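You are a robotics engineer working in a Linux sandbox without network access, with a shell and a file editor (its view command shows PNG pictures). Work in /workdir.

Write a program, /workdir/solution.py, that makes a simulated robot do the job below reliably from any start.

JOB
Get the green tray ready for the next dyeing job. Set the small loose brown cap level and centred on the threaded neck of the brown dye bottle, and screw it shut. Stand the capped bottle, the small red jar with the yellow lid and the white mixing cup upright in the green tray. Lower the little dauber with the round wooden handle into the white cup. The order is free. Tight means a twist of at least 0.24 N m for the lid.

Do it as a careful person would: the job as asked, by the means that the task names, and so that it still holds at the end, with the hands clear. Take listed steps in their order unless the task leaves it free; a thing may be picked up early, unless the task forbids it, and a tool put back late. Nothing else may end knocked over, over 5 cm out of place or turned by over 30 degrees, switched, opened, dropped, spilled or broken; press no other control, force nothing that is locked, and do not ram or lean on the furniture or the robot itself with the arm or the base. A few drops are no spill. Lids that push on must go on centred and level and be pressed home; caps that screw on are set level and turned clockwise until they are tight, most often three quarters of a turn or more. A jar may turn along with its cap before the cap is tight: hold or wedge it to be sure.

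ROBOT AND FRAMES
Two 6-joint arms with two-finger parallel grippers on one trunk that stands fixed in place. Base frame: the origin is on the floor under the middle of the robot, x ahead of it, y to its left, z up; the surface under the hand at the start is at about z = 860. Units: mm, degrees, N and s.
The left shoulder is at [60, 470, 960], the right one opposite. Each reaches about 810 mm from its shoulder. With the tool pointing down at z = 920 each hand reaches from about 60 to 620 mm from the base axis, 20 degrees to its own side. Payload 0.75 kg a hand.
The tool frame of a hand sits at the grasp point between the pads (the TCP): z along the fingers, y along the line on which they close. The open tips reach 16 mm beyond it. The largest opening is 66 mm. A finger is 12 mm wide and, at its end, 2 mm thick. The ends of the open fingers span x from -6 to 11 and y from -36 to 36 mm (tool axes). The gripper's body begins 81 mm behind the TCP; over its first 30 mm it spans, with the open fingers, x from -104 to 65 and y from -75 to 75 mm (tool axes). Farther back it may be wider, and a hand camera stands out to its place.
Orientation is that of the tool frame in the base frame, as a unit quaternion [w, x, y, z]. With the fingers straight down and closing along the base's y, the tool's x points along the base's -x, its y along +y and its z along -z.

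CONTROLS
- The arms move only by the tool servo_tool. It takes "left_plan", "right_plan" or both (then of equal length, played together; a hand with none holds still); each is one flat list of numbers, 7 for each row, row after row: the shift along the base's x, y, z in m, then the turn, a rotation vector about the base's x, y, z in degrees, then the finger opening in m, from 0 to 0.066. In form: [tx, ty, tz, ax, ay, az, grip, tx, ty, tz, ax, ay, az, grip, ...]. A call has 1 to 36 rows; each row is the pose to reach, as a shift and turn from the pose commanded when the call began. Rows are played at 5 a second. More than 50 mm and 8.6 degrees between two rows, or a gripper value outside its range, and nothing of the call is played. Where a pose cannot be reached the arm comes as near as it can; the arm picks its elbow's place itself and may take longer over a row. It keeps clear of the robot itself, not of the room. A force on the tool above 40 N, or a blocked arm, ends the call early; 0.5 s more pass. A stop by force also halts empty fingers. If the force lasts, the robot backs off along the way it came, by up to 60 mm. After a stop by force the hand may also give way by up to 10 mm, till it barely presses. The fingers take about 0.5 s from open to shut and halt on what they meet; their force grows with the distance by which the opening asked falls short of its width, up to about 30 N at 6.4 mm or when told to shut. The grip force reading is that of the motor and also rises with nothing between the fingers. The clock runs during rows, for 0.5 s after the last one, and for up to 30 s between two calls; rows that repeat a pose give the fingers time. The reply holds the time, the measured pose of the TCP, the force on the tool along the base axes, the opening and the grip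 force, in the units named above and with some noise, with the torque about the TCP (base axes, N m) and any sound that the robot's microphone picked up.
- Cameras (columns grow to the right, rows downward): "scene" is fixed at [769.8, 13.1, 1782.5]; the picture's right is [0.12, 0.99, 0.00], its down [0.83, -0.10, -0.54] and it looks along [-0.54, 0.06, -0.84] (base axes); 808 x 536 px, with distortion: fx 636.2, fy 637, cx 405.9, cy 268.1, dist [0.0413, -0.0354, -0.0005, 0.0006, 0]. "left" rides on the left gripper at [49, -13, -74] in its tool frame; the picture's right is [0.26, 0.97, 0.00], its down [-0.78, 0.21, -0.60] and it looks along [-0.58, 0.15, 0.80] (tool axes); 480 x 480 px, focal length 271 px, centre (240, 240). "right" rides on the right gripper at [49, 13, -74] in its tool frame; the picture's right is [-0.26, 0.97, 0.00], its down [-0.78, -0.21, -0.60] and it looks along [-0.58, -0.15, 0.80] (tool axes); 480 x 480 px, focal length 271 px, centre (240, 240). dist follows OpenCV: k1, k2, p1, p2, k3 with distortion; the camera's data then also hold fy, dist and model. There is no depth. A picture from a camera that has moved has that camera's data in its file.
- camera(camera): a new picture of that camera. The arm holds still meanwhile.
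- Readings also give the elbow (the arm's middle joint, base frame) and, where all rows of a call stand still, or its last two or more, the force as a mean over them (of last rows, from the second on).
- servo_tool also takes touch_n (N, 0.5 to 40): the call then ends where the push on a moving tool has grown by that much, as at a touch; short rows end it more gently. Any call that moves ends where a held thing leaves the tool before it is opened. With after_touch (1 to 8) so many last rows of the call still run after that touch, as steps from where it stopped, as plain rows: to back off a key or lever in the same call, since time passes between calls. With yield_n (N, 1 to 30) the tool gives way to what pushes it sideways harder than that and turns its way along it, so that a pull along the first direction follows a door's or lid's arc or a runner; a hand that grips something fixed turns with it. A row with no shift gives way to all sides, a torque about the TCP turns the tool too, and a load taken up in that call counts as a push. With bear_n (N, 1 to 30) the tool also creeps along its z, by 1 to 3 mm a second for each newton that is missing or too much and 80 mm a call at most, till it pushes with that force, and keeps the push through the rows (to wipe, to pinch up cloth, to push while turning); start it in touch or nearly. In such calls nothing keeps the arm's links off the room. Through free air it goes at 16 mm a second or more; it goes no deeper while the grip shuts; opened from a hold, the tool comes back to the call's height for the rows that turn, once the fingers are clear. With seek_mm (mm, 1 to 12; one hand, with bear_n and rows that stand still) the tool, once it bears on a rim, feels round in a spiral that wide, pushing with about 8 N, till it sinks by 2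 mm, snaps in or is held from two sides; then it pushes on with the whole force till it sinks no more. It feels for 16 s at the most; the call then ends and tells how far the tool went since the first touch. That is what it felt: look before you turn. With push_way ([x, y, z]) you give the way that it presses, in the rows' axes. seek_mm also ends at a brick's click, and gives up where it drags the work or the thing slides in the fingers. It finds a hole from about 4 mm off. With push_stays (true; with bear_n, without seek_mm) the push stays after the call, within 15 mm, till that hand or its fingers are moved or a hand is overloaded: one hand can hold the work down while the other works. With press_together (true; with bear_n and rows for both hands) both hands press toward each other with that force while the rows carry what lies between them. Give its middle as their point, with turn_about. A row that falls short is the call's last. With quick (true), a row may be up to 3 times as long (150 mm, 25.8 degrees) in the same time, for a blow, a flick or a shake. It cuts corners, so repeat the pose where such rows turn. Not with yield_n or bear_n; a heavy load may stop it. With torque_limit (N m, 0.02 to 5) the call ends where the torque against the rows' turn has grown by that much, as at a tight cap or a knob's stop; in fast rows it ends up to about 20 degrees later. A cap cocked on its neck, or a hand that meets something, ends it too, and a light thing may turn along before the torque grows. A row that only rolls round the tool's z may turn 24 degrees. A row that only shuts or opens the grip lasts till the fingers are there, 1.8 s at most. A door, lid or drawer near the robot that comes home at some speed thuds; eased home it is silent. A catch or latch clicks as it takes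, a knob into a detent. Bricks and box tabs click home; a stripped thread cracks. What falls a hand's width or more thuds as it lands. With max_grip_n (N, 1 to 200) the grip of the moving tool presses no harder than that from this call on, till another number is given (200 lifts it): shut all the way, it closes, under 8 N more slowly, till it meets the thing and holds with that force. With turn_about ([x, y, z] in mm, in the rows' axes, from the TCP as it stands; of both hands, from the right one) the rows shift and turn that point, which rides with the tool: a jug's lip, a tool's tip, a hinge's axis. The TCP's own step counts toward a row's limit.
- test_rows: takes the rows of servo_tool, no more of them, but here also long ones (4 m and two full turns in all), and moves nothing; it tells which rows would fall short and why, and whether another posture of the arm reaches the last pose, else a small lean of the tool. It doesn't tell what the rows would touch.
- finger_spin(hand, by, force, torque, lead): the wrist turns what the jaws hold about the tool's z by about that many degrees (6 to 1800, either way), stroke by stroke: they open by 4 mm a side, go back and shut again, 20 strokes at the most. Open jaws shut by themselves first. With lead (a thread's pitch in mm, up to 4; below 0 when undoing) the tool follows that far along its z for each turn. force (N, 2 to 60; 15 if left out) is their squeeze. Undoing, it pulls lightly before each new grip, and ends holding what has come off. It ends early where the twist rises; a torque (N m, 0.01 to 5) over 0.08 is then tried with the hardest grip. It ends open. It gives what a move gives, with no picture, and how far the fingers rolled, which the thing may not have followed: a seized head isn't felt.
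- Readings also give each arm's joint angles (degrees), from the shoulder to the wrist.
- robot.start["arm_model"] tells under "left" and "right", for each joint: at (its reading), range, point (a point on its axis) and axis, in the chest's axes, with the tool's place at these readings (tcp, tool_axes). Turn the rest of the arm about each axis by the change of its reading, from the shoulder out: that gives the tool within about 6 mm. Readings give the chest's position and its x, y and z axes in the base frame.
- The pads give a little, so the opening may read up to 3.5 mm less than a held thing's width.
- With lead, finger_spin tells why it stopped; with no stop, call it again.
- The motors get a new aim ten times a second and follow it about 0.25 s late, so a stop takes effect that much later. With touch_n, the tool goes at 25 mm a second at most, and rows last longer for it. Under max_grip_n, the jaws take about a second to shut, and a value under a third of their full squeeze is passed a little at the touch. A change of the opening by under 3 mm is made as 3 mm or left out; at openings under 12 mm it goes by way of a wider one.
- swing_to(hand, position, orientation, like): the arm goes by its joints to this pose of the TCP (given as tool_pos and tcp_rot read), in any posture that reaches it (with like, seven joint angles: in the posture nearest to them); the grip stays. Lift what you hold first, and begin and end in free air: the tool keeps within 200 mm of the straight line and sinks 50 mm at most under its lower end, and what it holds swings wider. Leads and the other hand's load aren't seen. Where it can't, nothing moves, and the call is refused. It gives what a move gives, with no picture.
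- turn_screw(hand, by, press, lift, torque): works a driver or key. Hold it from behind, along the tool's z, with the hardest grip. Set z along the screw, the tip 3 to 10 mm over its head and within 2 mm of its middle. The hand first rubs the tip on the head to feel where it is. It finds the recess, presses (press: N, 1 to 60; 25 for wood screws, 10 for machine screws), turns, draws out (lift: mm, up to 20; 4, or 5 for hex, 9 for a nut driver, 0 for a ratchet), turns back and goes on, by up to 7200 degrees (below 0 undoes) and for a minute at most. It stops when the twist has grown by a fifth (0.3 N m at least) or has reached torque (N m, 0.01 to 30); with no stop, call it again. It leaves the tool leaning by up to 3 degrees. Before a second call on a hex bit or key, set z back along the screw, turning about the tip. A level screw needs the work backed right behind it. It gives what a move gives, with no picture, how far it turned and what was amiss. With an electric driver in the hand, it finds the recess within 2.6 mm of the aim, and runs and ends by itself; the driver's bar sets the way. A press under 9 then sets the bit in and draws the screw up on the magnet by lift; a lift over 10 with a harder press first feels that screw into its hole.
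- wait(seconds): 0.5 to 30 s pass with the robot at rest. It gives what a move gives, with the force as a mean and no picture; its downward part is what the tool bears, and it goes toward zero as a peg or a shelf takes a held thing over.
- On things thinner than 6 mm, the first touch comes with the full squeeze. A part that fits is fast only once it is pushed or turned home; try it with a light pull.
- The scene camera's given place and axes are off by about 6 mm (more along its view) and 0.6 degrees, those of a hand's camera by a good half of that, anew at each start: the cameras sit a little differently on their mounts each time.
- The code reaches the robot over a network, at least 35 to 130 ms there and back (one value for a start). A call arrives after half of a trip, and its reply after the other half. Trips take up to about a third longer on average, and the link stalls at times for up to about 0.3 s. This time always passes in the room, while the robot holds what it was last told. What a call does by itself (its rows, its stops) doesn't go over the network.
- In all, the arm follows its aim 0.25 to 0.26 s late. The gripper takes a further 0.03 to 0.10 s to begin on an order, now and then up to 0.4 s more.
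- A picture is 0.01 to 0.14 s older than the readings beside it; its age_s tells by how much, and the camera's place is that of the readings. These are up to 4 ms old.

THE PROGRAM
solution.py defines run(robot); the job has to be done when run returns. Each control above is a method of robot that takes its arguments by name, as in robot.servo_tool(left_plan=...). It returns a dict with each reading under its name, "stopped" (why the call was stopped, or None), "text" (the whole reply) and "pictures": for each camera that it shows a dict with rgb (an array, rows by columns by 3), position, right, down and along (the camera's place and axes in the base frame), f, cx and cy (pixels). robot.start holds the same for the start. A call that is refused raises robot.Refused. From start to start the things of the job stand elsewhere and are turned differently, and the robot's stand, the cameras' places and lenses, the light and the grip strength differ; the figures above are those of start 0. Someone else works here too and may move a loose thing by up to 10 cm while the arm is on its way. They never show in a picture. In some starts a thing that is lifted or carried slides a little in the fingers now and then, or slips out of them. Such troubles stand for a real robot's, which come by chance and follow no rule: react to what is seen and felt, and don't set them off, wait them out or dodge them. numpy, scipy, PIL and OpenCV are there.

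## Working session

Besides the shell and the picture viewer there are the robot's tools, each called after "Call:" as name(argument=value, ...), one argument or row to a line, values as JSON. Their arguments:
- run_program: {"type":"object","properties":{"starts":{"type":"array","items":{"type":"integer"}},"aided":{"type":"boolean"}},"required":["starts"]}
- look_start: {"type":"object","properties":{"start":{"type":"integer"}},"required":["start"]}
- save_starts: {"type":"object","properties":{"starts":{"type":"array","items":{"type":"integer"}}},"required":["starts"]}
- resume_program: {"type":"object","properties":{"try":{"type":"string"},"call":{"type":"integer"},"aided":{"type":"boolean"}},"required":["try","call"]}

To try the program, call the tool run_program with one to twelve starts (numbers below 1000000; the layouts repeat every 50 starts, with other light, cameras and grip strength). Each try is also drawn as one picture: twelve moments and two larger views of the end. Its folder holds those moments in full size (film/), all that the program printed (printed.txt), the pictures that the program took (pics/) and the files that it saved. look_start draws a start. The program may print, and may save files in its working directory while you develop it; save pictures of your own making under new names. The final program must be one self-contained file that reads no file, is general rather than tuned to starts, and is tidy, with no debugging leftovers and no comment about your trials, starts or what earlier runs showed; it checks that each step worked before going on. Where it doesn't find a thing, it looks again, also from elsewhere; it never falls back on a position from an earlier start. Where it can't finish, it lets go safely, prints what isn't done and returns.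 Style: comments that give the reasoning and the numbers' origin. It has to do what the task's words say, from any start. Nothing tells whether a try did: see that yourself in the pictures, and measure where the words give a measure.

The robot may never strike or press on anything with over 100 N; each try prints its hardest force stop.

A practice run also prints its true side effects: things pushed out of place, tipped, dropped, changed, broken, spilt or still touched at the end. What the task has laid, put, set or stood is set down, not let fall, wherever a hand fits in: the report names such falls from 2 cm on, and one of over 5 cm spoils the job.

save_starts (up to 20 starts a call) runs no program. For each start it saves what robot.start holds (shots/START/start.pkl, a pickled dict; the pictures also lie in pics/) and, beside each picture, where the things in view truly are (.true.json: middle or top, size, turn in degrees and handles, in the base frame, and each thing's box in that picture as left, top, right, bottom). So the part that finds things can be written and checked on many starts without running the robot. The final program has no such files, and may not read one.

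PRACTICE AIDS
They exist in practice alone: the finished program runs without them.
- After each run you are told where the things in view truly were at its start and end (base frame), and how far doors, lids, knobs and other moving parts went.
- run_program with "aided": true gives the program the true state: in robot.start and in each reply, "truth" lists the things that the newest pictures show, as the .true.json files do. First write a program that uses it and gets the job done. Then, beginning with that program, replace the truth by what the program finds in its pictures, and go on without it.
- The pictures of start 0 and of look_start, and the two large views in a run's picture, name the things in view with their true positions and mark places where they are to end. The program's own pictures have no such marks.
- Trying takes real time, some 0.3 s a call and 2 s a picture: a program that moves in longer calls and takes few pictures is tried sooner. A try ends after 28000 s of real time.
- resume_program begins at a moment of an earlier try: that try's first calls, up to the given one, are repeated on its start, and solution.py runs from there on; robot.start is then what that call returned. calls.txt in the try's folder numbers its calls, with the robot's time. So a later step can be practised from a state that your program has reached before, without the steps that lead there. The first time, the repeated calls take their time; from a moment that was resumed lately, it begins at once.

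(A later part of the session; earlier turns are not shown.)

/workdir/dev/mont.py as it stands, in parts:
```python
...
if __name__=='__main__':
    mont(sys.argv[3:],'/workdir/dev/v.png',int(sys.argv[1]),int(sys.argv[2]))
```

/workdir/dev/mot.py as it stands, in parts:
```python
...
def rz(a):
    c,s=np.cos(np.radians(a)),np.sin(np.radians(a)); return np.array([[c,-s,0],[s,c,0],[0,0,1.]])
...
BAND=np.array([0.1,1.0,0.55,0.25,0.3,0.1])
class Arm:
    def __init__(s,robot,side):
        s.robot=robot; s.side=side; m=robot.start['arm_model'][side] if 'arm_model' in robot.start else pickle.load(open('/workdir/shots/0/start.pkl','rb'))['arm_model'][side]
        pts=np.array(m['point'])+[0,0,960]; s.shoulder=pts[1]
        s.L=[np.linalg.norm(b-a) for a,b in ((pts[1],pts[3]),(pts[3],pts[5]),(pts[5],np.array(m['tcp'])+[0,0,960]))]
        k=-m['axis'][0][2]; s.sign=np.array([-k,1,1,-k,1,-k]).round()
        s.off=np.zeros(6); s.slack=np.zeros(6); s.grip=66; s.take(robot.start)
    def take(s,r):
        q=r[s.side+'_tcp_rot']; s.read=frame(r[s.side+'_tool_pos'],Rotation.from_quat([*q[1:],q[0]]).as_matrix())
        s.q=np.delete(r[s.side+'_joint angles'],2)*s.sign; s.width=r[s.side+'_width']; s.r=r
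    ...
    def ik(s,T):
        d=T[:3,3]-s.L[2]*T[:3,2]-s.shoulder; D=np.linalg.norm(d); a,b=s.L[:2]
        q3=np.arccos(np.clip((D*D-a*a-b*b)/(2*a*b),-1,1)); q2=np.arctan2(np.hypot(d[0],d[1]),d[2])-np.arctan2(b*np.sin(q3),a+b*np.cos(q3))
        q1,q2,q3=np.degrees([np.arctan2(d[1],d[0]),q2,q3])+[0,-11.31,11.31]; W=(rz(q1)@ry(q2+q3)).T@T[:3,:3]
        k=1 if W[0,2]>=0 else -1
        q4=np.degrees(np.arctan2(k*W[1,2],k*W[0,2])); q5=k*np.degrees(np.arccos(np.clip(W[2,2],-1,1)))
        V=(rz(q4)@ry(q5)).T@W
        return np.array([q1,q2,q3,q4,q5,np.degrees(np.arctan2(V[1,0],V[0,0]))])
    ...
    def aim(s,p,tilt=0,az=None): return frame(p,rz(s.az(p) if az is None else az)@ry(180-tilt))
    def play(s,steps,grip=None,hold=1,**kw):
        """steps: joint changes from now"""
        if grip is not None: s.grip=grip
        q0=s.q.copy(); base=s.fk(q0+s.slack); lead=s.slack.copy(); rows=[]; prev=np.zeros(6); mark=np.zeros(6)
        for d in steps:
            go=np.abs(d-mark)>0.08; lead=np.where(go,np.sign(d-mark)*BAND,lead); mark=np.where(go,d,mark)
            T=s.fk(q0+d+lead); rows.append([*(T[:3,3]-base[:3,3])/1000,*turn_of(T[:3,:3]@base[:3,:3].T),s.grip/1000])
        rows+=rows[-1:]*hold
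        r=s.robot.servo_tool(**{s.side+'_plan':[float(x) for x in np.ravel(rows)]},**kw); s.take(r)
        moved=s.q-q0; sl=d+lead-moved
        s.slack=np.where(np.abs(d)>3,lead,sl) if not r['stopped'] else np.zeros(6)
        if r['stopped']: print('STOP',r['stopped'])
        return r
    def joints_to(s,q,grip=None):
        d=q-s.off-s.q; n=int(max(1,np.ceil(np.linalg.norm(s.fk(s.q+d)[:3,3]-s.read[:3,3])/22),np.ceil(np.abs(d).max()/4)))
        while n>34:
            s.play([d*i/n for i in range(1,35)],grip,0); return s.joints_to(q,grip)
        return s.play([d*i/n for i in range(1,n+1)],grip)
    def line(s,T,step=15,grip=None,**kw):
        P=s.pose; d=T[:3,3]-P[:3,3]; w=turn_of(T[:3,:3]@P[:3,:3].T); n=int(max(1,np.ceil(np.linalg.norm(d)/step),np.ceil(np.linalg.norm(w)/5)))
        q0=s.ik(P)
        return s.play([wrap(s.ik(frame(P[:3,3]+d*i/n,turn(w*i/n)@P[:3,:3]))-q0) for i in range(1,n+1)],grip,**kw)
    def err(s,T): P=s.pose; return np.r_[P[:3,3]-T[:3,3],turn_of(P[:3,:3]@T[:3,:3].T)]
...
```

```bash
cd /workdir; python3 - <<'E'
s=open('dev/mot.py').read()
s=s.replace("lead=np.where(go,np.sign(d-mark)*BAND,lead)","sg=np.sign(d-mark); lead=np.where(go,sg*np.maximum(BAND,sg*lead),lead)")
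s=s.replace("s.slack=np.where(np.abs(d)>3,lead,sl)","s.slack=np.where(np.abs(d)>3,np.sign(lead)*BAND,sl)")
s=s.replace("s.slack=np.zeros(6); s.grip=66;","s.slack=np.zeros(6); s.grip=66; s.cmd=None; s.log=[];")
s=s.replace("        moved=s.q-q0;","        s.log.append((q0,s.slack.copy(),d,lead,s.q.copy(),r,rows))\n        moved=s.q-q0;")
open('dev/mot.py','w').write(s)
E
cat > solution.py <<'E'
import sys; sys.path.insert(0,'/workdir/dev')
from mot import *
def run(robot):
    L,R=Arm(robot,'left'),Arm(robot,'right')
    R.joints_to(R.ik(R.aim([300,-450,1100])))
    rng=np.random.default_rng(0); A=L
    def rep(t,T): 
        e=A.err(T); v=rz(-A.q[0])@e[:3]; print(t,v,'rot',rz(-A.q[0])@e[3:],'F',rz(-A.q[0])@A.r['left_ft_force'],'slack',A.slack)
    def roll(a):
        n=int(np.ceil(abs(a)/10)); rows=[]
        for i in list(range(1,n+1))+[n,n]: rows+=[0,0,0,*(A.read[:3,2]*a*i/n),0.066]
        A.take(robot.servo_tool(left_plan=[float(x) for x in rows]))
    for rr in (400,520):
        p=np.array([60+rr*.85,470-rr*.527,1010.]); T=A.aim(p)
        A.joints_to(A.ik(A.aim(p+[0,0,50])))
        for k in range(4): A.line(T); rep('line',T)
        A.take(robot.wait(seconds=10)); rep('wait',T)
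        roll(100); rep('roll',T); roll(-100); rep('roll',T)
        for k in range(4):
            T=A.aim(p+np.r_[rng.uniform(-2.5,2.5,2),0])
            for k in range(3): A.line(T); rep(' small%d'%k,T)
        T=A.aim(p)
        A.line(A.aim(p+[0,0,25]));
        for z in (10,5,0,-5,-10,-15): T=A.aim(p+[0,0,z]); A.line(T,step=3); rep('down',T)
    pickle.dump(A.log,open('log.pkl','wb'))
E
```

```text
(no output)
```

Call:
run_program(
  starts=[11],
  aided=true,
)

```text
start 11: the program ran to its end; ended at 92 s after 55 calls; force stops 0; side effects: none; picture: runs/009_start11/film.png
truly, at the start (base frame, mm): leather dye bottle middle [334.0, -63.0, 924.0], turned 23.0 degrees; finished work tray top [405.0, -244.0, 863.0], turned 90.0 degrees; shoe cream jar middle [579.0, -13.0, 890.0], turned -45.0 degrees; mixing cup middle [410.0, -428.0, 898.0], turned -180.0 degrees; polish dauber middle [241.0, -207.0, 895.0], turned 145.0 degrees; dusty shoe middle [551.0, 570.0, 902.0], turned -86.0 degrees; polish tin middle [520.0, -399.0, 872.0], turned -25.0 degrees; finished work tray middle [405.0, -244.0, 872.0], turned 90.0 degrees; polish tin middle [520.0, -314.0, 872.0], turned -61.0 degrees; lid middle [260.0, -144.0, 868.0], turned 90.0 degrees; stiffened felt disc middle [685.0, 586.0, 861.0], turned -90.0 degrees; stiffened felt disc middle [685.0, 648.0, 861.0], turned -90.0 degrees; button pack middle [670.0, -364.0, 863.0], turned -91.0 degrees; card holder middle [730.0, 350.0, 862.0], turned -95.0 degrees; ribbon reel middle [680.0, -544.0, 875.0], turned -90.0 degrees
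truly, at the end (base frame, mm): leather dye bottle middle [334.0, -63.0, 924.0], turned 23.0 degrees; finished work tray top [405.0, -244.0, 863.0], turned 90.0 degrees; shoe cream jar middle [579.0, -13.0, 890.0], turned -45.0 degrees; mixing cup middle [410.0, -428.0, 898.0], turned -180.0 degrees; polish dauber middle [241.0, -207.0, 895.0], turned 145.0 degrees; card holder middle [730.0, 350.0, 862.0], turned -95.0 degrees; polish tin middle [520.0, -399.0, 872.0], turned -25.0 degrees; finished work tray middle [405.0, -244.0, 872.0], turned 90.0 degrees; open polish tin middle [530.0, -114.0, 867.0], turned -90.0 degrees; polish tin middle [520.0, -314.0, 872.0], turned -61.0 degrees; sealer timer dial middle [738.0, -60.0, 890.0], turned to 0.0 degrees (shut 0.0, open 180.0); dusty shoe middle [551.0, 570.0, 902.0], turned -86.0 degrees; lid middle [260.0, -144.0, 868.0], turned 90.0 degrees; foil stamper ram middle [870.0, 330.0, 999.0], slid to 0.0 (shut 0.0, open 40.0); button pack middle [670.0, -174.0, 863.0], turned -91.0 degrees; button pack middle [670.0, -364.0, 863.0], turned -91.0 degrees
truly, parts that move: sealer timer dial turns from 0 (shut) to 180 (open) degrees: 0 at the start, 0 to 0 on the way, 0 at the end; foil stamper ram slides from 0 (shut) to 40 (open) mm: 0 at the start, 0 to 0 on the way, 0 at the end; foil stamper lever turns from 0 (shut) to 70 (open) degrees: -0 at the start, -0 to -0 on the way, -0 at the end
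2.2 -5.4] rot [0.4 0.7 0.5] F [30.5  0.   6.5] slack [-0.  -1.   0.6 -0.1 -0.3  0.2]
line [-0.2  1.1  2.3] rot [-0.  -0.3  0.3] F [ 3.5 -0.3 -6. ] slack [-0.2 -0.8 -0.5 -0.2  0.2  0.3]
line [ 0.6 -1.   2.6] rot [ 0.1 -0.4  0. ] F [11.8  1.1  6.6] slack [-0.1  1.2 -0.5 -0.3  0.5  0.5]
line [-3.7 -0.5 -4.4] rot [0.1 0.9 0. ] F [10.   0.1  5.2] slack [ 0.3  1.4 -0.7 -0.4  0.6  0.7]
wait [-3.9  0.2 -6. ] rot [0.  1.1 0.1] F [ 2.5 -0.1  2.8] slack [ 0.3  1.4 -0.7 -0.4  0.6  0.7]
roll [-3.5  1.1 -3.8] rot [ -2.8   0.9 -99.8] F [-5.8 -1.1  0.2] slack [ 0.3  1.4 -0.7 -0.4  0.6  0.7]
roll [-3.8  2.  -2.9] rot [ 0.   3.2 -0.1] F [-27.5   1.3 -10. ] slack [ 0.3  1.4 -0.7 -0.4  0.6  0.7]
 small0 [ 0.5 -0.4 -1.6] rot [-0.1 -0.   0.8] F [29.1  1.6  6.2] slack [ 0.3 -1.1  0.6 -0.4 -0.3  0.8]
 small1 [1.1 1.4 2.7] rot [ 0.5 -0.2  0.4] F [ 1.7  0.  -7.2] slack [ 0.3 -1.2 -0.1 -0.2  0.1  1.1]
 small2 [-0.4  0.9 -0.8] rot [ 0.3 -0.3  0.1] F [29.4 -0.   7.7] slack [ 0.3 -0.8 -0.2 -0.6  0.4  1.1]
 small0 [-0.9 -3.8  2.8] rot [ 0.1 -0.4 -0.6] F [-27.2   0.4  -9.8] slack [ 0.4  1.6 -1.1 -0.7  0.7  1.1]
 small1 [-0.1 -1.9 -0.6] rot [-0.4  0.2  0.6] F [-26.6  -0.8  -9.9] slack [ 0.4  1.6 -1.  -0.3  0.5  0.6]
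 small2 [-0.6  1.4 -2.5] rot [0.4 0.3 0.6] F [27.6 -0.7  5.1] slack [ 0.4 -1.2  0.3 -0.1 -0.3  1.2]
 small0 [0.3 0.4 2.6] rot [ 0.1 -0.3 -0.1] F [-3.7  0.3 -8.5] slack [ 0.4 -1.1 -0.3 -0.3  0.2  1. ]
 small1 [-2.4  0.5 -3.3] rot [0.1 0.6 1.1] F [7.5 1.  6.6] slack [ 0.4  1.3 -0.4 -0.4  0.4  0.8]
 small2 [ 0.1  0.1 -0.1] rot [ 0.1 -0.1  0.3] F [-26.4   0.6  -8.4] slack [ 0.4  1.3 -0.7 -0.5  0.5  1.2]
 small0 [-2.2 -1.1 -2.8] rot [-0.2  0.8 -0.2] F [30.1 -0.6  6.6] slack [ 0.4 -1.1  0.1 -0.3  0.2  1. ]
 small1 [1.6 1.5 0. ] rot [ 0.5 -0.5  1. ] F [ 2.1 -0.5 -4.8] slack [ 0.5 -1.1 -0.5 -0.2  0.2  0.9]
 small2 [0.8 1.1 2.6] rot [ 0.4 -0.2  0.2] F [-3.9 -0.  -9.3] slack [ 0.5 -1.1 -0.1 -0.6  0.2  1.1]
down [ 0.8  0.6 -3.6] rot [-0.2  0.6 -0.2] F [31.2 -0.7  9.1] slack [ 0.4 -1.6  0.6 -0.6 -0.3  0.9]
down [-0.4 -0.3  0. ] rot [0.4 0.2 0.7] F [31.2  0.6  8.2] slack [ 0.2 -1.8  0.7 -0.2 -0.5  0.7]
down [-1.4 -1.  -0.3] rot [ 0.4 -0.   0.3] F [30.1  0.2  8.1] slack [ 0.4 -1.2 -0.1 -0.6 -0.2  1.2]
down [-0.9 -0.4 -1.3] rot [-0.2  0.2 -0.2] F [-0.4 -0.3  4. ] slack [ 0.4  1.1  0.2 -0.4 -0.2  1. ]
down [-1.   1.9 -2.8] rot [0.5 0.4 0.7] F [ 4.2 -0.3  6.7] slack [ 0.4  1.   0.1 -0.3 -0.2  0.5]
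down [-1.5  1.5 -4.7] rot [0.3 0.5 0.5] F [26.6 -0.6  4.4] slack [ 0.4 -0.9 -0.6 -0.6  0.2  1. ]
```

```bash
cd /workdir; head -24 runs/009*/printed.txt
```

```text
line [-3.6  0.6 -5.1] rot [ 0.   1.2 -0.1] F [ 2.5 -2.   5.7] slack [-0.1  0.8  0.6  0.3 -0.3 -0.1]
line [0.8 1.1 1.5] rot [ 0.1 -0.4  0.2] F [ 7.2  1.6 -3.9] slack [-0.1 -0.8 -0.6  0.2  0.  -0. ]
line [1.1 0.7 1.1] rot [ 0.1 -0.4  0.2] F [-8.4  0.2 -0.8] slack [-0.2  1.2 -0.5 -0.4  0.5  0.3]
line [ 0.2 -0.3 -0.6] rot [-0.2  0.2  0. ] F [-13.3  -0.   -4.3] slack [-0.2  1.  -0.4 -0.2  0.4  0.2]
wait [ 0.8 -0.8 -0.2] rot [-0.3  0.2 -0.1] F [-6.9 -1.2 -1.3] slack [-0.2  1.  -0.4 -0.2  0.4  0.2]
roll [ 0.4 -2.5 -2. ] rot [  -1.6    0.4 -100. ] F [-13.7   0.8  -6.1] slack [-0.2  1.  -0.4 -0.2  0.4  0.2]
roll [ 0.1 -1.  -1.8] rot [ 0.3  2.  -0.4] F [-14.5   0.4  -5.6] slack [-0.2  1.  -0.4 -0.2  0.4  0.2]
 small0 [ 0.6  0.2 -0. ] rot [0.1 0.  0.1] F [17.3 -0.8  3.1] slack [ 0.2 -1.1  0.6 -0.4 -0.3  0.3]
 small1 [ 0.5  0.4 -0.1] rot [ 0.  -0.1  0.1] F [16.7 -0.4  3.5] slack [ 0.2 -1.1  0.6 -0.4 -0.2  0.4]
 small2 [-1.7  0.7  0.3] rot [-0.2  0.3  0.2] F [ 4.5  0.5 -3.8] slack [-0.  -1.   0.6 -0.3 -0.1  0.3]
 small0 [0.2 1.6 0. ] rot [ 0.5 -0.1 -0. ] F [12.2  1.   0.8] slack [-0.1 -0.9  0.4 -0.2 -0.1  0.4]
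 small1 [-1.   0.3 -0.8] rot [ 0.2  0.1 -0. ] F [17.8  0.6  2.9] slack [-0.  -0.7  0.1 -0.5  0.4  0.5]
 small2 [ 0.  -0.6  1. ] rot [ 0.  -0.1  0.1] F [-14.7   0.2  -5.9] slack [ 0.   1.  -0.3 -0.5  0.2  0.6]
 small0 [ 0.4 -0.1  1.5] rot [-0.2 -0.2 -0.3] F [-13.7  -0.5  -4.5] slack [ 0.1  1.  -0.4 -0.3  0.2  0.4]
 small1 [ 0.3  1.4 -0.2] rot [ 0.3 -0.   0.1] F [2.3 0.2 6.2] slack [-0.3  1.   0.6  0.  -0.3  0. ]
 small2 [ 0.1 -1.3 -1.8] rot [0.2 0.1 0.1] F [2.9 1.3 7. ] slack [ 0.   1.   0.3 -0.5 -0.   0.4]
 small0 [ 1.  -0.6  1.6] rot [-0.1 -0.1  0.3] F [ 1.1  0.5 -8.1] slack [ 0.2 -1.1 -0.2 -0.4  0.3  0.7]
 small1 [1.3 0.1 0.9] rot [-0.1 -0.5 -0.1] F [10.2  0.9 -0.5] slack [ 0.2 -1.1  0.6 -0.3 -0.1  0.6]
 small2 [-0.6  2.1 -1.6] rot [0.5 0.3 0.2] F [ 0.7 -0.6  3.7] slack [ 0.1  0.9  0.6 -0.3  0.3  0.1]
down [-1.2 -1.6 -0.6] rot [-0.1 -0.   0.2] F [15.6 -1.1  4.6] slack [ 0.1 -0.9  0.6 -0.4 -0.2  0.8]
down [ 1.   1.3 -1. ] rot [ 0.2  0.1 -0.2] F [ 1.5 -0.6  6.3] slack [ 0.   0.8  0.5  0.1 -0.2  0.5]
down [-1.4  1.  -1.8] rot [0.1 0.  0.2] F [15.   0.3  1.7] slack [-0.1 -0.8 -0.  -0.4  0.2  0.1]
down [ 0.   0.1 -1.1] rot [ 0.1 -0.2  0.2] F [1.7 1.5 6.5] slack [-0.1  1.1  0.2 -0.5  0.1  0.2]
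down [ 0.1  0.2 -1.3] rot [ 0.1 -0.2  0.1] F [1.3 0.8 5.9] slack [-0.1  1.2  0.2 -0.5  0.2  0.5]
```

```bash
cd /workdir; ls; ls dev runs; cat dev/vis.py; cat dev/kin.py
```

```text
dev
pics
runs
shots
solution.py
start0
dev:
__pycache__
ba.pkl
ba.py
cal.pkl
calx.pkl
kin.py
m0.png
m12.png
m18.png
m6.png
mont.py
mot.py
offs.pkl
summ.py
t1.py
t2.py
t3.py
t4.py
t5.py
t6.py
t7.py
v.png
vis.py

runs:
002_start0
003_start0
003_start2
003_start3
003_start7
004_start0
004_start1
005_start7
006_start7
007_start7
008_start7
009_start11
import numpy as np, cv2, pickle
from scipy.spatial.transform import Rotation as Rot
from scipy.optimize import least_squares
def Rq(q): return Rot.from_quat([q[1],q[2],q[3],q[0]]).as_matrix()
def rv(w): return Rot.from_rotvec(w,degrees=True).as_matrix()
def vr(R): return Rot.from_matrix(R).as_rotvec(degrees=True)
class Cam:
    def __init__(s,p):
        s.p=np.array(p['position'],float); R=np.array([p['right'],p['down'],p['along']],float).T
        u,_,v=np.linalg.svd(R); s.R=u@v
        s.f=np.array([p['f'],p.get('fy',p['f'])]); s.c=np.array([p['cx'],p['cy']]); s.dist=p.get('dist'); s.rgb=p['rgb']
    def moved(s,x):
        import copy
        c=copy.copy(s); c.p=s.p+x[:3]; c.R=rv(x[3:6])@s.R; return c
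    def proj(s,P):
        q=(np.asarray(P,float)-s.p)@s.R; xy=q[...,:2]/np.maximum(q[...,2:],1e-3)
        if s.dist is not None:
            k1,k2,p1,p2,k3=s.dist; x,y=xy[...,0],xy[...,1]; r2=np.minimum(x*x+y*y,1.2); g=1+r2*(k1+r2*(k2+r2*k3))
            xy=np.stack([x*g+2*p1*x*y+p2*(r2+2*x*x),y*g+p1*(r2+2*y*y)+2*p2*x*y],-1)
        return xy*s.f+s.c-0.5
def ring(r,z,n=48):
    a=np.arange(n)*2*np.pi/n; return np.stack([r*np.cos(a),r*np.sin(a),np.full(n,z)],1)
def rrect(a,b,r,z):
    out=[]
    for k,(sx,sy) in enumerate([(1,1),(-1,1),(-1,-1),(1,-1)]):
        t=np.radians(k*90+np.linspace(0,90,6)); out.append(np.stack([sx*(a-r)+r*np.cos(t),sy*(b-r)+r*np.sin(t),np.full(6,z)],1))
    return np.vstack(out)
def outline(cam,P,step=4):
    """sample points on hull: returns (i,j,t), normals"""
    uv=cam.proj(P); h=cv2.convexHull(uv.astype(np.float32),returnPoints=False)[:,0]
    j=np.roll(h,-1); d=uv[j]-uv[h]; L=np.linalg.norm(d,axis=1); cum=np.r_[0,np.cumsum(L)]
    s=np.arange(0,min(cum[-1],6000),step); k=np.searchsorted(cum,s,'right')-1; t=(s-cum[k])/L[k]
    n=np.stack([d[k,1],-d[k,0]],1)/L[k,None]
    if np.mean(np.sum(n*(uv[h[k]]-uv.mean(0)),1))<0: n=-n
    return (h[k],j[k],t),n
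def interp(P,idx): i,j,t=idx; return P[i]*(1-t[:,None])+P[j]*t[:,None]
def sample(img,uv):
    sh=uv.shape[:-1]; m=uv.reshape(-1,1,2).astype(np.float32) if uv.ndim!=3 else uv.astype(np.float32)
    o=cv2.remap(img,m,None,cv2.INTER_LINEAR,borderMode=cv2.BORDER_REPLICATE); return o.reshape(sh+img.shape[2:])
def green(rgb):
    f=rgb.astype(np.float32); return (f[...,1]-f[...,0])/(f[...,1]+f[...,0]+20)
def dark(rgb): return cv2.dilate((rgb.max(2)<45).astype(np.uint8),np.ones((5,5)))
TRAY=np.array([65,130,65,130,8.])
def traypts(c,s=TRAY): return np.vstack([rrect(s[0],s[1],s[4],25),rrect(s[2],s[3],s[4],0)])+[c[0],c[1],860]
def tray_edges(cam,P,rng):
    idx,n=outline(cam,P); X=interp(P,idx); uv=cam.proj(X)
    o=np.arange(-rng-3,rng+3.01,0.5); pts=uv[:,None]+o[None,:,None]*n[:,None]
    f=cam.rgb.astype(np.float32); g=sample(f[...,1]-f[...,0],pts); rr=sample(f[...,0],pts)
    d=g[:,:-2]-g[:,2:]; 
    ok=(g[:,:-12]>25)&(g[:,12:]<-10)&(rr[:,12:]>70)
    d=d[:,5:-5]; dd=np.where(ok,d,0); k=np.clip(dd.argmax(1),1,d.shape[1]-2); I=np.arange(len(k))
    a,b,c=d[I,k-1],d[I,k],d[I,k+1]; sub=np.clip(0.5*(a-c)/np.minimum(a-2*b+c,-1e-6),-1,1)
    off=o[6:-6][k]+0.5*sub; tgt=uv+n*off[:,None]
    good=(dd.max(1)>8)&(tgt>3).all(1)&(tgt<np.array(cam.rgb.shape[1::-1])-4).all(1)
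    return tuple(x[good] for x in idx),n[good],tgt[good]
def fit_tray(cam,c,s=TRAY):
    P=traypts(c,s); x=np.zeros(6)
    for rng in (40,25,12,5,3):
        idx,n,t=tray_edges(cam.moved(x),P,rng); X=interp(P,idx)
        if len(X)<20: return None
        sc=max(0.4,rng/12)
        r=least_squares(lambda y:np.r_[np.sum((cam.moved(y).proj(X)-t)*n,1)/sc,y[:3]/(8 if rng>10 else 30),y[3:]/10],x,loss='cauchy'); x=r.x
    res=r.fun[:-6]*sc; C=np.linalg.inv(r.jac.T@r.jac)
    return x,np.median(np.abs(res)),len(res),np.sqrt(np.diag(C)),(idx,n,t)
from vis import *
J=[0,1,3,4,5,6]
class Arm:
    def __init__(s,m,chest=(0,0,960)):
        s.at=np.array(m['at'])[J]; s.pt=np.array(m['point'])[J]+chest; s.ax=np.array(m['axis'])[J]; s.ax/=np.linalg.norm(s.ax,axis=1)[:,None]
        s.tcp=np.array(m['tcp'])+chest; u,_,v=np.linalg.svd(np.array(m['tool_axes']).T); s.R=u@v
    def fk(s,q):
        R=np.eye(3); t=np.zeros(3); pts=[];axs=[]
        for i in range(6):
            p=R@s.pt[i]+t; a=R@s.ax[i]; pts.append(p);axs.append(a)
            Q=rv(a*(q[i]-s.at[i])); R=Q@R; t=Q@(t-p)+p
        return R@s.tcp+t,R@s.R,np.array(pts),np.array(axs)
```

```bash
cd /workdir; cat dev/mot.py; cat dev/t4.py; cat dev/mont.py
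```

```text
import numpy as np, cv2, pickle
from scipy.spatial.transform import Rotation
np.set_printoptions(precision=1,suppress=True,linewidth=200)
def turn(w): return Rotation.from_rotvec(w,degrees=True).as_matrix()
def turn_of(R): return Rotation.from_matrix(R).as_rotvec(degrees=True)
def rz(a):
    c,s=np.cos(np.radians(a)),np.sin(np.radians(a)); return np.array([[c,-s,0],[s,c,0],[0,0,1.]])
def ry(a):
    c,s=np.cos(np.radians(a)),np.sin(np.radians(a)); return np.array([[c,0,s],[0,1,0],[-s,0,c]])
def frame(p,R=np.eye(3)):
    T=np.eye(4);T[:3,:3]=R;T[:3,3]=p;return T
def wrap(a): return (a+180)%360-180
inv=np.linalg.inv
BAND=np.array([0.1,1.0,0.55,0.25,0.3,0.1])
class Arm:
    def __init__(s,robot,side):
        s.robot=robot; s.side=side; m=robot.start['arm_model'][side] if 'arm_model' in robot.start else pickle.load(open('/workdir/shots/0/start.pkl','rb'))['arm_model'][side]
        pts=np.array(m['point'])+[0,0,960]; s.shoulder=pts[1]
        s.L=[np.linalg.norm(b-a) for a,b in ((pts[1],pts[3]),(pts[3],pts[5]),(pts[5],np.array(m['tcp'])+[0,0,960]))]
        k=-m['axis'][0][2]; s.sign=np.array([-k,1,1,-k,1,-k]).round()
        s.off=np.zeros(6); s.slack=np.zeros(6); s.grip=66; s.cmd=None; s.log=[]; s.take(robot.start)
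    def take(s,r):
        q=r[s.side+'_tcp_rot']; s.read=frame(r[s.side+'_tool_pos'],Rotation.from_quat([*q[1:],q[0]]).as_matrix())
        s.q=np.delete(r[s.side+'_joint angles'],2)*s.sign; s.width=r[s.side+'_width']; s.r=r
    def fk(s,q):
        A=rz(q[0])@ry(q[1]+11.31); B=A@ry(q[2]-11.31); C=B@rz(q[3])@ry(q[4])@rz(q[5])
        return frame(s.shoulder+s.L[0]*A[:,2]+s.L[1]*B[:,2]+s.L[2]*C[:,2],C)
    def ik(s,T):
        d=T[:3,3]-s.L[2]*T[:3,2]-s.shoulder; D=np.linalg.norm(d); a,b=s.L[:2]
        q3=np.arccos(np.clip((D*D-a*a-b*b)/(2*a*b),-1,1)); q2=np.arctan2(np.hypot(d[0],d[1]),d[2])-np.arctan2(b*np.sin(q3),a+b*np.cos(q3))
        q1,q2,q3=np.degrees([np.arctan2(d[1],d[0]),q2,q3])+[0,-11.31,11.31]; W=(rz(q1)@ry(q2+q3)).T@T[:3,:3]
        k=1 if W[0,2]>=0 else -1
        q4=np.degrees(np.arctan2(k*W[1,2],k*W[0,2])); q5=k*np.degrees(np.arccos(np.clip(W[2,2],-1,1)))
        V=(rz(q4)@ry(q5)).T@W
        return np.array([q1,q2,q3,q4,q5,np.degrees(np.arctan2(V[1,0],V[0,0]))])
    @property
    def pose(s): return s.fk(s.q+s.off)@inv(s.fk(s.q))@s.read
    def az(s,p): return np.degrees(np.arctan2(p[1]-s.shoulder[1],p[0]-s.shoulder[0]))
    def aim(s,p,tilt=0,az=None): return frame(p,rz(s.az(p) if az is None else az)@ry(180-tilt))
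    def play(s,steps,grip=None,hold=1,**kw):
        """steps: joint changes from now"""
        if grip is not None: s.grip=grip
        q0=s.q.copy(); base=s.fk(q0+s.slack); lead=s.slack.copy(); rows=[]; prev=np.zeros(6); mark=np.zeros(6)
        for d in steps:
            go=np.abs(d-mark)>0.08; sg=np.sign(d-mark); lead=np.where(go,sg*np.maximum(BAND,sg*lead),lead); mark=np.where(go,d,mark)
            T=s.fk(q0+d+lead); rows.append([*(T[:3,3]-base[:3,3])/1000,*turn_of(T[:3,:3]@base[:3,:3].T),s.grip/1000])
        rows+=rows[-1:]*hold
        r=s.robot.servo_tool(**{s.side+'_plan':[float(x) for x in np.ravel(rows)]},**kw); s.take(r)
        s.log.append((q0,s.slack.copy(),d,lead,s.q.copy(),r,rows))
        moved=s.q-q0; sl=d+lead-moved
        s.slack=np.where(np.abs(d)>3,np.sign(lead)*BAND,sl) if not r['stopped'] else np.zeros(6)
        if r['stopped']: print('STOP',r['stopped'])
        return r
    def joints_to(s,q,grip=None):
        d=q-s.off-s.q; n=int(max(1,np.ceil(np.linalg.norm(s.fk(s.q+d)[:3,3]-s.read[:3,3])/22),np.ceil(np.abs(d).max()/4)))
        while n>34:
            s.play([d*i/n for i in range(1,35)],grip,0); return s.joints_to(q,grip)
        return s.play([d*i/n for i in range(1,n+1)],grip)
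    def line(s,T,step=15,grip=None,**kw):
        P=s.pose; d=T[:3,3]-P[:3,3]; w=turn_of(T[:3,:3]@P[:3,:3].T); n=int(max(1,np.ceil(np.linalg.norm(d)/step),np.ceil(np.linalg.norm(w)/5)))
        q0=s.ik(P)
        return s.play([wrap(s.ik(frame(P[:3,3]+d*i/n,turn(w*i/n)@P[:3,:3]))-q0) for i in range(1,n+1)],grip,**kw)
    def err(s,T): P=s.pose; return np.r_[P[:3,3]-T[:3,3],turn_of(P[:3,:3]@T[:3,:3].T)]
    def settle(s,T,tol=1.0,ztol=2.0,n=6,step=15,grip=None,verbose=True):
        es=[]
        for i in range(n):
            s.line(T,step,grip); e=s.err(T); es.append(e[:3])
            if np.hypot(*e[:2])<tol and abs(e[2])<ztol and np.linalg.norm(e[3:])<0.8: break
        if verbose: print(' settle',s.side,T[:3,3],*es,e[3:],'F',s.r[s.side+'_ft_force'])
    def squeeze(s,w,**kw):
        s.grip=w; r=s.robot.servo_tool(**{s.side+'_plan':[0,0,0,0,0,0,w/1000]*2},**kw); s.take(r); return r
from kin import *
import sys
np.set_printoptions(precision=2,suppress=True,linewidth=200,sign=' ',floatmode='fixed')
D=pickle.load(open('ba.pkl','rb'))
def data(s,hh):
    L0=pickle.load(open(f'../shots/{s}/start.pkl','rb')); A=Arm(L0['arm_model'][hh]); out=[]; qp=None
    for h,r,cam,tc in D[s]:
        if h!=hh: continue
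        q=np.array(r[h+'_joint angles'])[J]; p,R,pts,ax=A.fk(q)
        x=np.r_[tc.p-cam.p,vr(tc.R@cam.R.T)]
        Jm=np.vstack([np.cross(ax,cam.p-pts).T*np.pi/180,ax.T])
        # point masses: elbow 0.6, forearm 0.5, hand 1.0
        coms=[(1,0.8,(pts[1]+pts[2])/2),(2,0.7,(pts[2]+pts[4])/2),(5,0.9,p-R[:,2]*120)]
        tau=np.array([sum(m*9.81*np.cross(c-pts[j],[0,0,-1])@ax[j]/1000 for k,m,c in coms if k>=j) for j in range(6)])
        out.append(dict(q=q,x=x,J=Jm,R=R,tau=tau,mv=np.sign(q-qp) if qp is not None else np.zeros(6),dq=q-qp if qp is not None else np.zeros(6))); qp=q
    return out
W=np.array([1,1,1,5,5,5.])
def fit(d,terms):
    A=[];b=[]
    for e in d:
        M=[e['J'],np.kron(np.eye(2),e['R'])]
        if 'tau' in terms: M.append((e['J']*e['tau'])[:,1:5])
        if 'mv' in terms: M.append(e['J']*e['mv'])
        if 'sg' in terms: M.append((e['J']*np.tanh(e['tau']/0.1))[:,3:5])
        if 'base' in terms: M.append(np.eye(6)[:,:3]); 
        if 'sc' in terms: M.append(e['J']*(e['q']-np.mean([k['q'] for k in d],0))/57.3)
        A.append(np.hstack(M)*W[:,None]); b.append(e['x']*W)
    A=np.vstack(A);b=np.concatenate(b); x=np.linalg.solve(A.T@A+0.05*np.eye(A.shape[1]),A.T@b); r=(b-A@x).reshape(-1,6)/W
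    return x,r
if __name__=='__main__':
  for s in D:
    for h in ('left','right'):
        d=data(s,h); print(s,h,'raw mean',np.mean([e['x'] for e in d],0),'sd',np.std([e['x'] for e in d],0))
        for terms in ([],['tau'],['tau','mv'],['tau','mv','sg','base','sc']):
            x,r=fit(d,terms); print('   ',r.std(0),terms, x if len(terms)==2 else '')
import sys,glob
from PIL import Image, ImageDraw
def mont(files,out,cols=4,size=400,labels=None):
    ims=[Image.open(f).convert('RGB') if isinstance(f,str) else Image.fromarray(f) for f in files]
    rows=(len(ims)+cols-1)//cols
    h=max(int(size*i.size[1]/i.size[0]) for i in ims)
    W=Image.new('RGB',(cols*size,rows*h))
    for k,i in enumerate(ims):
        i=i.resize((size,int(size*i.size[1]/i.size[0])),Image.LANCZOS)
        t=labels[k] if labels else (files[k].split('/')[-1][:-4] if isinstance(files[k],str) else str(k))
        d=ImageDraw.Draw(i); d.rectangle([0,0,6*len(t)+4,12],fill=(0,0,0)); d.text((2,0),t,fill=(255,255,0))
        W.paste(i,((k%cols)*size,(k//cols)*h))
    W.save(out)
if __name__=='__main__':
    mont(sys.argv[3:],'/workdir/dev/v.png',int(sys.argv[1]),int(sys.argv[2]))
```

```bash
cd /workdir; cat dev/ba.py; cat solution.py; cat shots/0/pics/000_scene.true.json | head -80; ls runs/002_start0/pics | head -80
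```

```text
from kin import *
import scipy.sparse as sp, scipy.sparse.linalg as spl
sift=cv2.SIFT_create(contrastThreshold=0.02,enable_precise_upscale=True)
def feats(cam,fm):
    g=cv2.cvtColor(cam.rgb,cv2.COLOR_RGB2GRAY)
    k,d=sift.detectAndCompute(g,fm)
    d=np.sqrt(d/d.sum(1,keepdims=True))
    return np.array([x.pt for x in k]),d.astype(np.float32)
def rays(cam,uv):
    v=np.c_[(uv+.5-cam.c)/cam.f,np.ones(len(uv))]@cam.R.T; return v/np.linalg.norm(v,axis=1)[:,None]
def tracks(cams,hands):
    fm={h:(1-cv2.dilate((np.percentile([c.rgb.max(2) for c,k in zip(cams,hands) if k==h],80,axis=0)<70).astype(np.uint8),np.ones((11,11))))*255 for h in set(hands)}
    F=[feats(c,fm[h]) for c,h in zip(cams,hands)]
    off=np.r_[0,np.cumsum([len(f[0]) for f in F])]; par=np.arange(off[-1])
    def find(a):
        while par[a]!=a: par[a]=par[par[a]]; a=par[a]
        return a
    n=len(cams)
    for i in range(n):
        for j in range(i):
            S=F[i][1]@F[j][1].T; b=S.argmax(1); s1=S.max(1); S2=np.partition(S,-2,axis=1)[:,-2]
            ok=((1-s1)<0.5*(1-S2))&(S.argmax(0)[b]==np.arange(len(b)))
            a=np.nonzero(ok)[0]; b=b[a]
            if len(a)<12: continue
            E,m=cv2.findEssentialMat(F[i][0][a],F[j][0][b],271.2,(239.5,239.5),cv2.RANSAC,0.999,0.8)
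            if m is None or m.sum()<12: continue
            for x,y in zip(a[m[:,0]>0],b[m[:,0]>0]): par[find(off[i]+x)]=find(off[j]+y)
    T={}
    for i in range(n):
        for k in range(len(F[i][0])): T.setdefault(find(off[i]+k),[]).append((i,F[i][0][k]))
    out=[]
    for t in T.values():
        ids=[a for a,_ in t]
        if len(t)>=3 and len(set(ids))==len(ids): out.append(t)
    return out
def tri(cams,t):
    A=np.zeros((3,3));b=np.zeros(3)
    for i,u in t:
        v=rays(cams[i],u[None])[0]; M=np.eye(3)-np.outer(v,v); A+=M;b+=M@cams[i].p
    return np.linalg.solve(A+1e-9*np.eye(3),b),np.linalg.eigvalsh(A)[0]
def jac(cam,X):
    q=(X-cam.p)@cam.R; z=q[:,2]; D=np.zeros((len(X),2,3)); D[:,0,0]=cam.f[0]/z; D[:,1,1]=cam.f[1]/z; D[:,0,2]=-cam.f[0]*q[:,0]/z**2; D[:,1,2]=-cam.f[1]*q[:,1]/z**2
    DX=D@cam.R.T; d=X-cam.p
    Dw=np.cross(DX,d[:,None,:])*np.pi/180
    return DX,np.concatenate([-DX,Dw],2)
def bundle(cams,hands,c,shape,fixshape=False,init=None):
    T=tracks(cams,hands); n=len(cams); cur=list(init)
    keep=[]
    for t in T:
        X,e=tri(cur,t)
        if e>0.002 and all((X-cur[i].p)@cur[i].R[:,2]>80 for i,_ in t) and max(np.linalg.norm(cur[i].proj(X)-u) for i,u in t)<25: keep.append((t,X))
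    X=np.array([k[1] for k in keep]); ci=np.array([i for t,_ in keep for i,_ in t]); pi=np.array([k for k,(t,_) in enumerate(keep) for _ in t]); U=np.array([u for t,_ in keep for _,u in t])
    m=len(X); shape=shape.copy()
    for it in range(16):
        sc=max(0.4,6*0.7**it)
        rows=[];res=[];fr=[];er=[]
        for i in range(n):
            k=np.nonzero(ci==i)[0]; r=cur[i].proj(X[pi[k]])-U[k]; DX,DC=jac(cur[i],X[pi[k]]); e=np.linalg.norm(r,axis=1); fr+=list(e); w=1/np.sqrt(1+(e/sc)**2)/sc
            if len(k):
                cols=np.c_[np.tile(6*i+np.arange(6),(len(k),1)),6*n+5+3*pi[k][:,None]+np.arange(3)]
                V=np.concatenate([DC,DX],2)*w[:,None,None]
                rows.append(sp.csr_matrix((V.ravel(),np.repeat(cols,2,0).ravel(),np.arange(0,18*len(k)+1,9)),(2*len(k),6*n+5+3*m))); res.append((r*w[:,None]).ravel())
            P=traypts(c,shape); idx,nn,t=tray_edges(cur[i],P,max(3,int(3*sc)))
            if len(t):
                Y=interp(P,idx); u=cur[i].proj(Y); r=((u-t)*nn).sum(1); er+=list(np.abs(r)); w=0.5/np.sqrt(1+(r/sc)**2)/sc
                DC=(jac(cur[i],Y)[1]*nn[:,:,None]).sum(1); DS=np.stack([((cur[i].proj(interp(traypts(c,shape+0.1*np.eye(5)[a]),idx))-u)*nn).sum(1)*10 for a in range(5)],1)
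                V=np.c_[DC,DS]*w[:,None]; cols=np.tile(np.r_[6*i+np.arange(6),6*n+np.arange(5)],len(r))
                rows.append(sp.csr_matrix((V.ravel(),cols,np.arange(0,11*len(r)+1,11)),(len(r),6*n+5+3*m))); res.append(r*w)
        A=sp.vstack(rows); r=np.concatenate(res); lam=np.r_[np.tile([.003]*3+[.03]*3,n),[1e6]*5 if fixshape else [.1,1e6,.1,.1,.1],np.full(3*m,1e-5)]
        d=-spl.spsolve((A.T@A+sp.diags(lam)).tocsc(),A.T@r)
        cur=[cur[i].moved(d[6*i:6*i+6]) for i in range(n)]; shape+=d[6*n:6*n+5]; X+=d[6*n+5:].reshape(-1,3)
    print('pts',m,'obs',len(U),'med',np.median(fr),np.median(er),'shape',shape.round(2),'minobs',np.sort(np.bincount(ci,minlength=n))[:5])
    return cur,X,shape
if __name__=='__main__':
    D=pickle.load(open('cal.pkl','rb')); out={}
    for s in D:
        d=[x for x in D[s] if x[3] is not None]
        cur,X,shape=bundle([x[2] for x in d],[x[0] for x in d],d[0][4],TRAY,init=[x[2].moved(x[3][0]) for x in d])
        out[s]=[(x[0],x[1],x[2],cc) for x,cc in zip(d,cur)]
    pickle.dump(out,open('ba.pkl','wb'))
import sys; sys.path.insert(0,'/workdir/dev')
from mot import *
def run(robot):
    L,R=Arm(robot,'left'),Arm(robot,'right')
    R.joints_to(R.ik(R.aim([300,-450,1100])))
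    rng=np.random.default_rng(0); A=L
    def rep(t,T): 
        e=A.err(T); v=rz(-A.q[0])@e[:3]; print(t,v,'rot',rz(-A.q[0])@e[3:],'F',rz(-A.q[0])@A.r['left_ft_force'],'slack',A.slack)
    def roll(a):
        n=int(np.ceil(abs(a)/10)); rows=[]
        for i in list(range(1,n+1))+[n,n]: rows+=[0,0,0,*(A.read[:3,2]*a*i/n),0.066]
        A.take(robot.servo_tool(left_plan=[float(x) for x in rows]))
    for rr in (400,520):
        p=np.array([60+rr*.85,470-rr*.527,1010.]); T=A.aim(p)
        A.joints_to(A.ik(A.aim(p+[0,0,50])))
        for k in range(4): A.line(T); rep('line',T)
        A.take(robot.wait(seconds=10)); rep('wait',T)
        roll(100); rep('roll',T); roll(-100); rep('roll',T)
        for k in range(4):
            T=A.aim(p+np.r_[rng.uniform(-2.5,2.5,2),0])
            for k in range(3): A.line(T); rep(' small%d'%k,T)
        T=A.aim(p)
        A.line(A.aim(p+[0,0,25]));
        for z in (10,5,0,-5,-10,-15): T=A.aim(p+[0,0,z]); A.line(T,step=3); rep('down',T)
    pickle.dump(A.log,open('log.pkl','wb'))
{"time_s": 0.0, "things": [{"name": "leather dye bottle", "centre": [355.0, 27.0, 924.0], "size": [52.0, 52.0, 128.0], "yaw": -163.0, "tilt": 0, "foot_top_z": [860.0, 988.0], "box": [365, 326, 401, 386]}, {"name": "finished work tray", "top": [405.0, -159.0, 863.0], "size": [244.0, 114.0], "yaw": 90.0}, {"name": "shoe cream jar", "centre": [382.0, 179.0, 890.0], "size": [52.0, 49.0, 60.0], "yaw": -92.0, "tilt": 0, "foot_top_z": [860.0, 920.0], "box": [466, 346, 504, 392]}, {"name": "mixing cup", "centre": [264.0, -266.0, 898.0], "size": [72.0, 70.0, 75.0], "yaw": 52.0, "tilt": 0, "foot_top_z": [860.0, 935.0], "box": [160, 295, 216, 354]}, {"name": "polish dauber", "centre": [293.0, -118.0, 895.0], "size": [38.0, 38.0, 70.0], "yaw": -147.0, "tilt": 0, "foot_top_z":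 [860.0, 930.0], "box": [277, 319, 302, 355]}, {"name": "finished work tray", "centre": [405.0, -159.0, 872.0], "size": [260.0, 130.0, 25.0], "yaw": 90.0, "tilt": 0, "foot_top_z": [860.0, 885.0], "box": [167, 360, 353, 466]}, {"name": "polish tin", "centre": [520.0, -314.0, 872.0], "size": [74.0, 74.0, 24.0], "yaw": -25.0, "tilt": 0, "foot_top_z": [860.0, 884.0], "box": [116, 474, 176, 534]}, {"name": "polish tin", "centre": [520.0, -229.0, 872.0], "size": [74.0, 74.0, 24.0], "yaw": -61.0, "tilt": 0, "foot_top_z": [860.0, 884.0], "box": [180, 468, 239, 527]}, {"name": "lid", "centre": [260.0, -59.0, 868.0], "size": [30.0, 30.0, 16.0], "yaw": 90.0, "tilt": 0, "foot_top_z": [860.0, 876.0], "box": [317, 311, 336, 331]}, {"name": "dusty shoe", "centre": [551.0, 620.0, 902.0], "size": [280.0, 95.0, 84.0], "yaw": -86.0, "tilt": 0, "foot_top_z": [860.0, 944.0], "box": [712, 415, 816, 497]}, {"name": "buckle drawer", "centre": [385.0, 535.0, 740.0], "handles": [[184.0, 534.0, 743.0]], "moves": "slides", "axis": [-1.0, 0.0, 0.0], "now": 0.0, "shut_open": [0.0, 336.0]}]}000_left.json
000_left.png
000_right.json
000_right.png
000_scene.json
000_scene.png
003_right.json
003_right.png
007_right.json
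007_right.png
010_right.json
010_right.png
014_right.json
014_right.png
017_right.json
017_right.png
021_right.json
021_right.png
025_right.json
025_right.png
028_right.json
028_right.png
032_right.json
032_right.png
035_right.json
035_right.png
039_left.json
039_left.png
042_left.json
042_left.png
046_left.json
046_left.png
049_left.json
049_left.png
053_left.json
053_left.png
056_left.json
056_left.png
060_left.json
060_left.png
064_left.json
064_left.png
065_scene.json
065_scene.png
```

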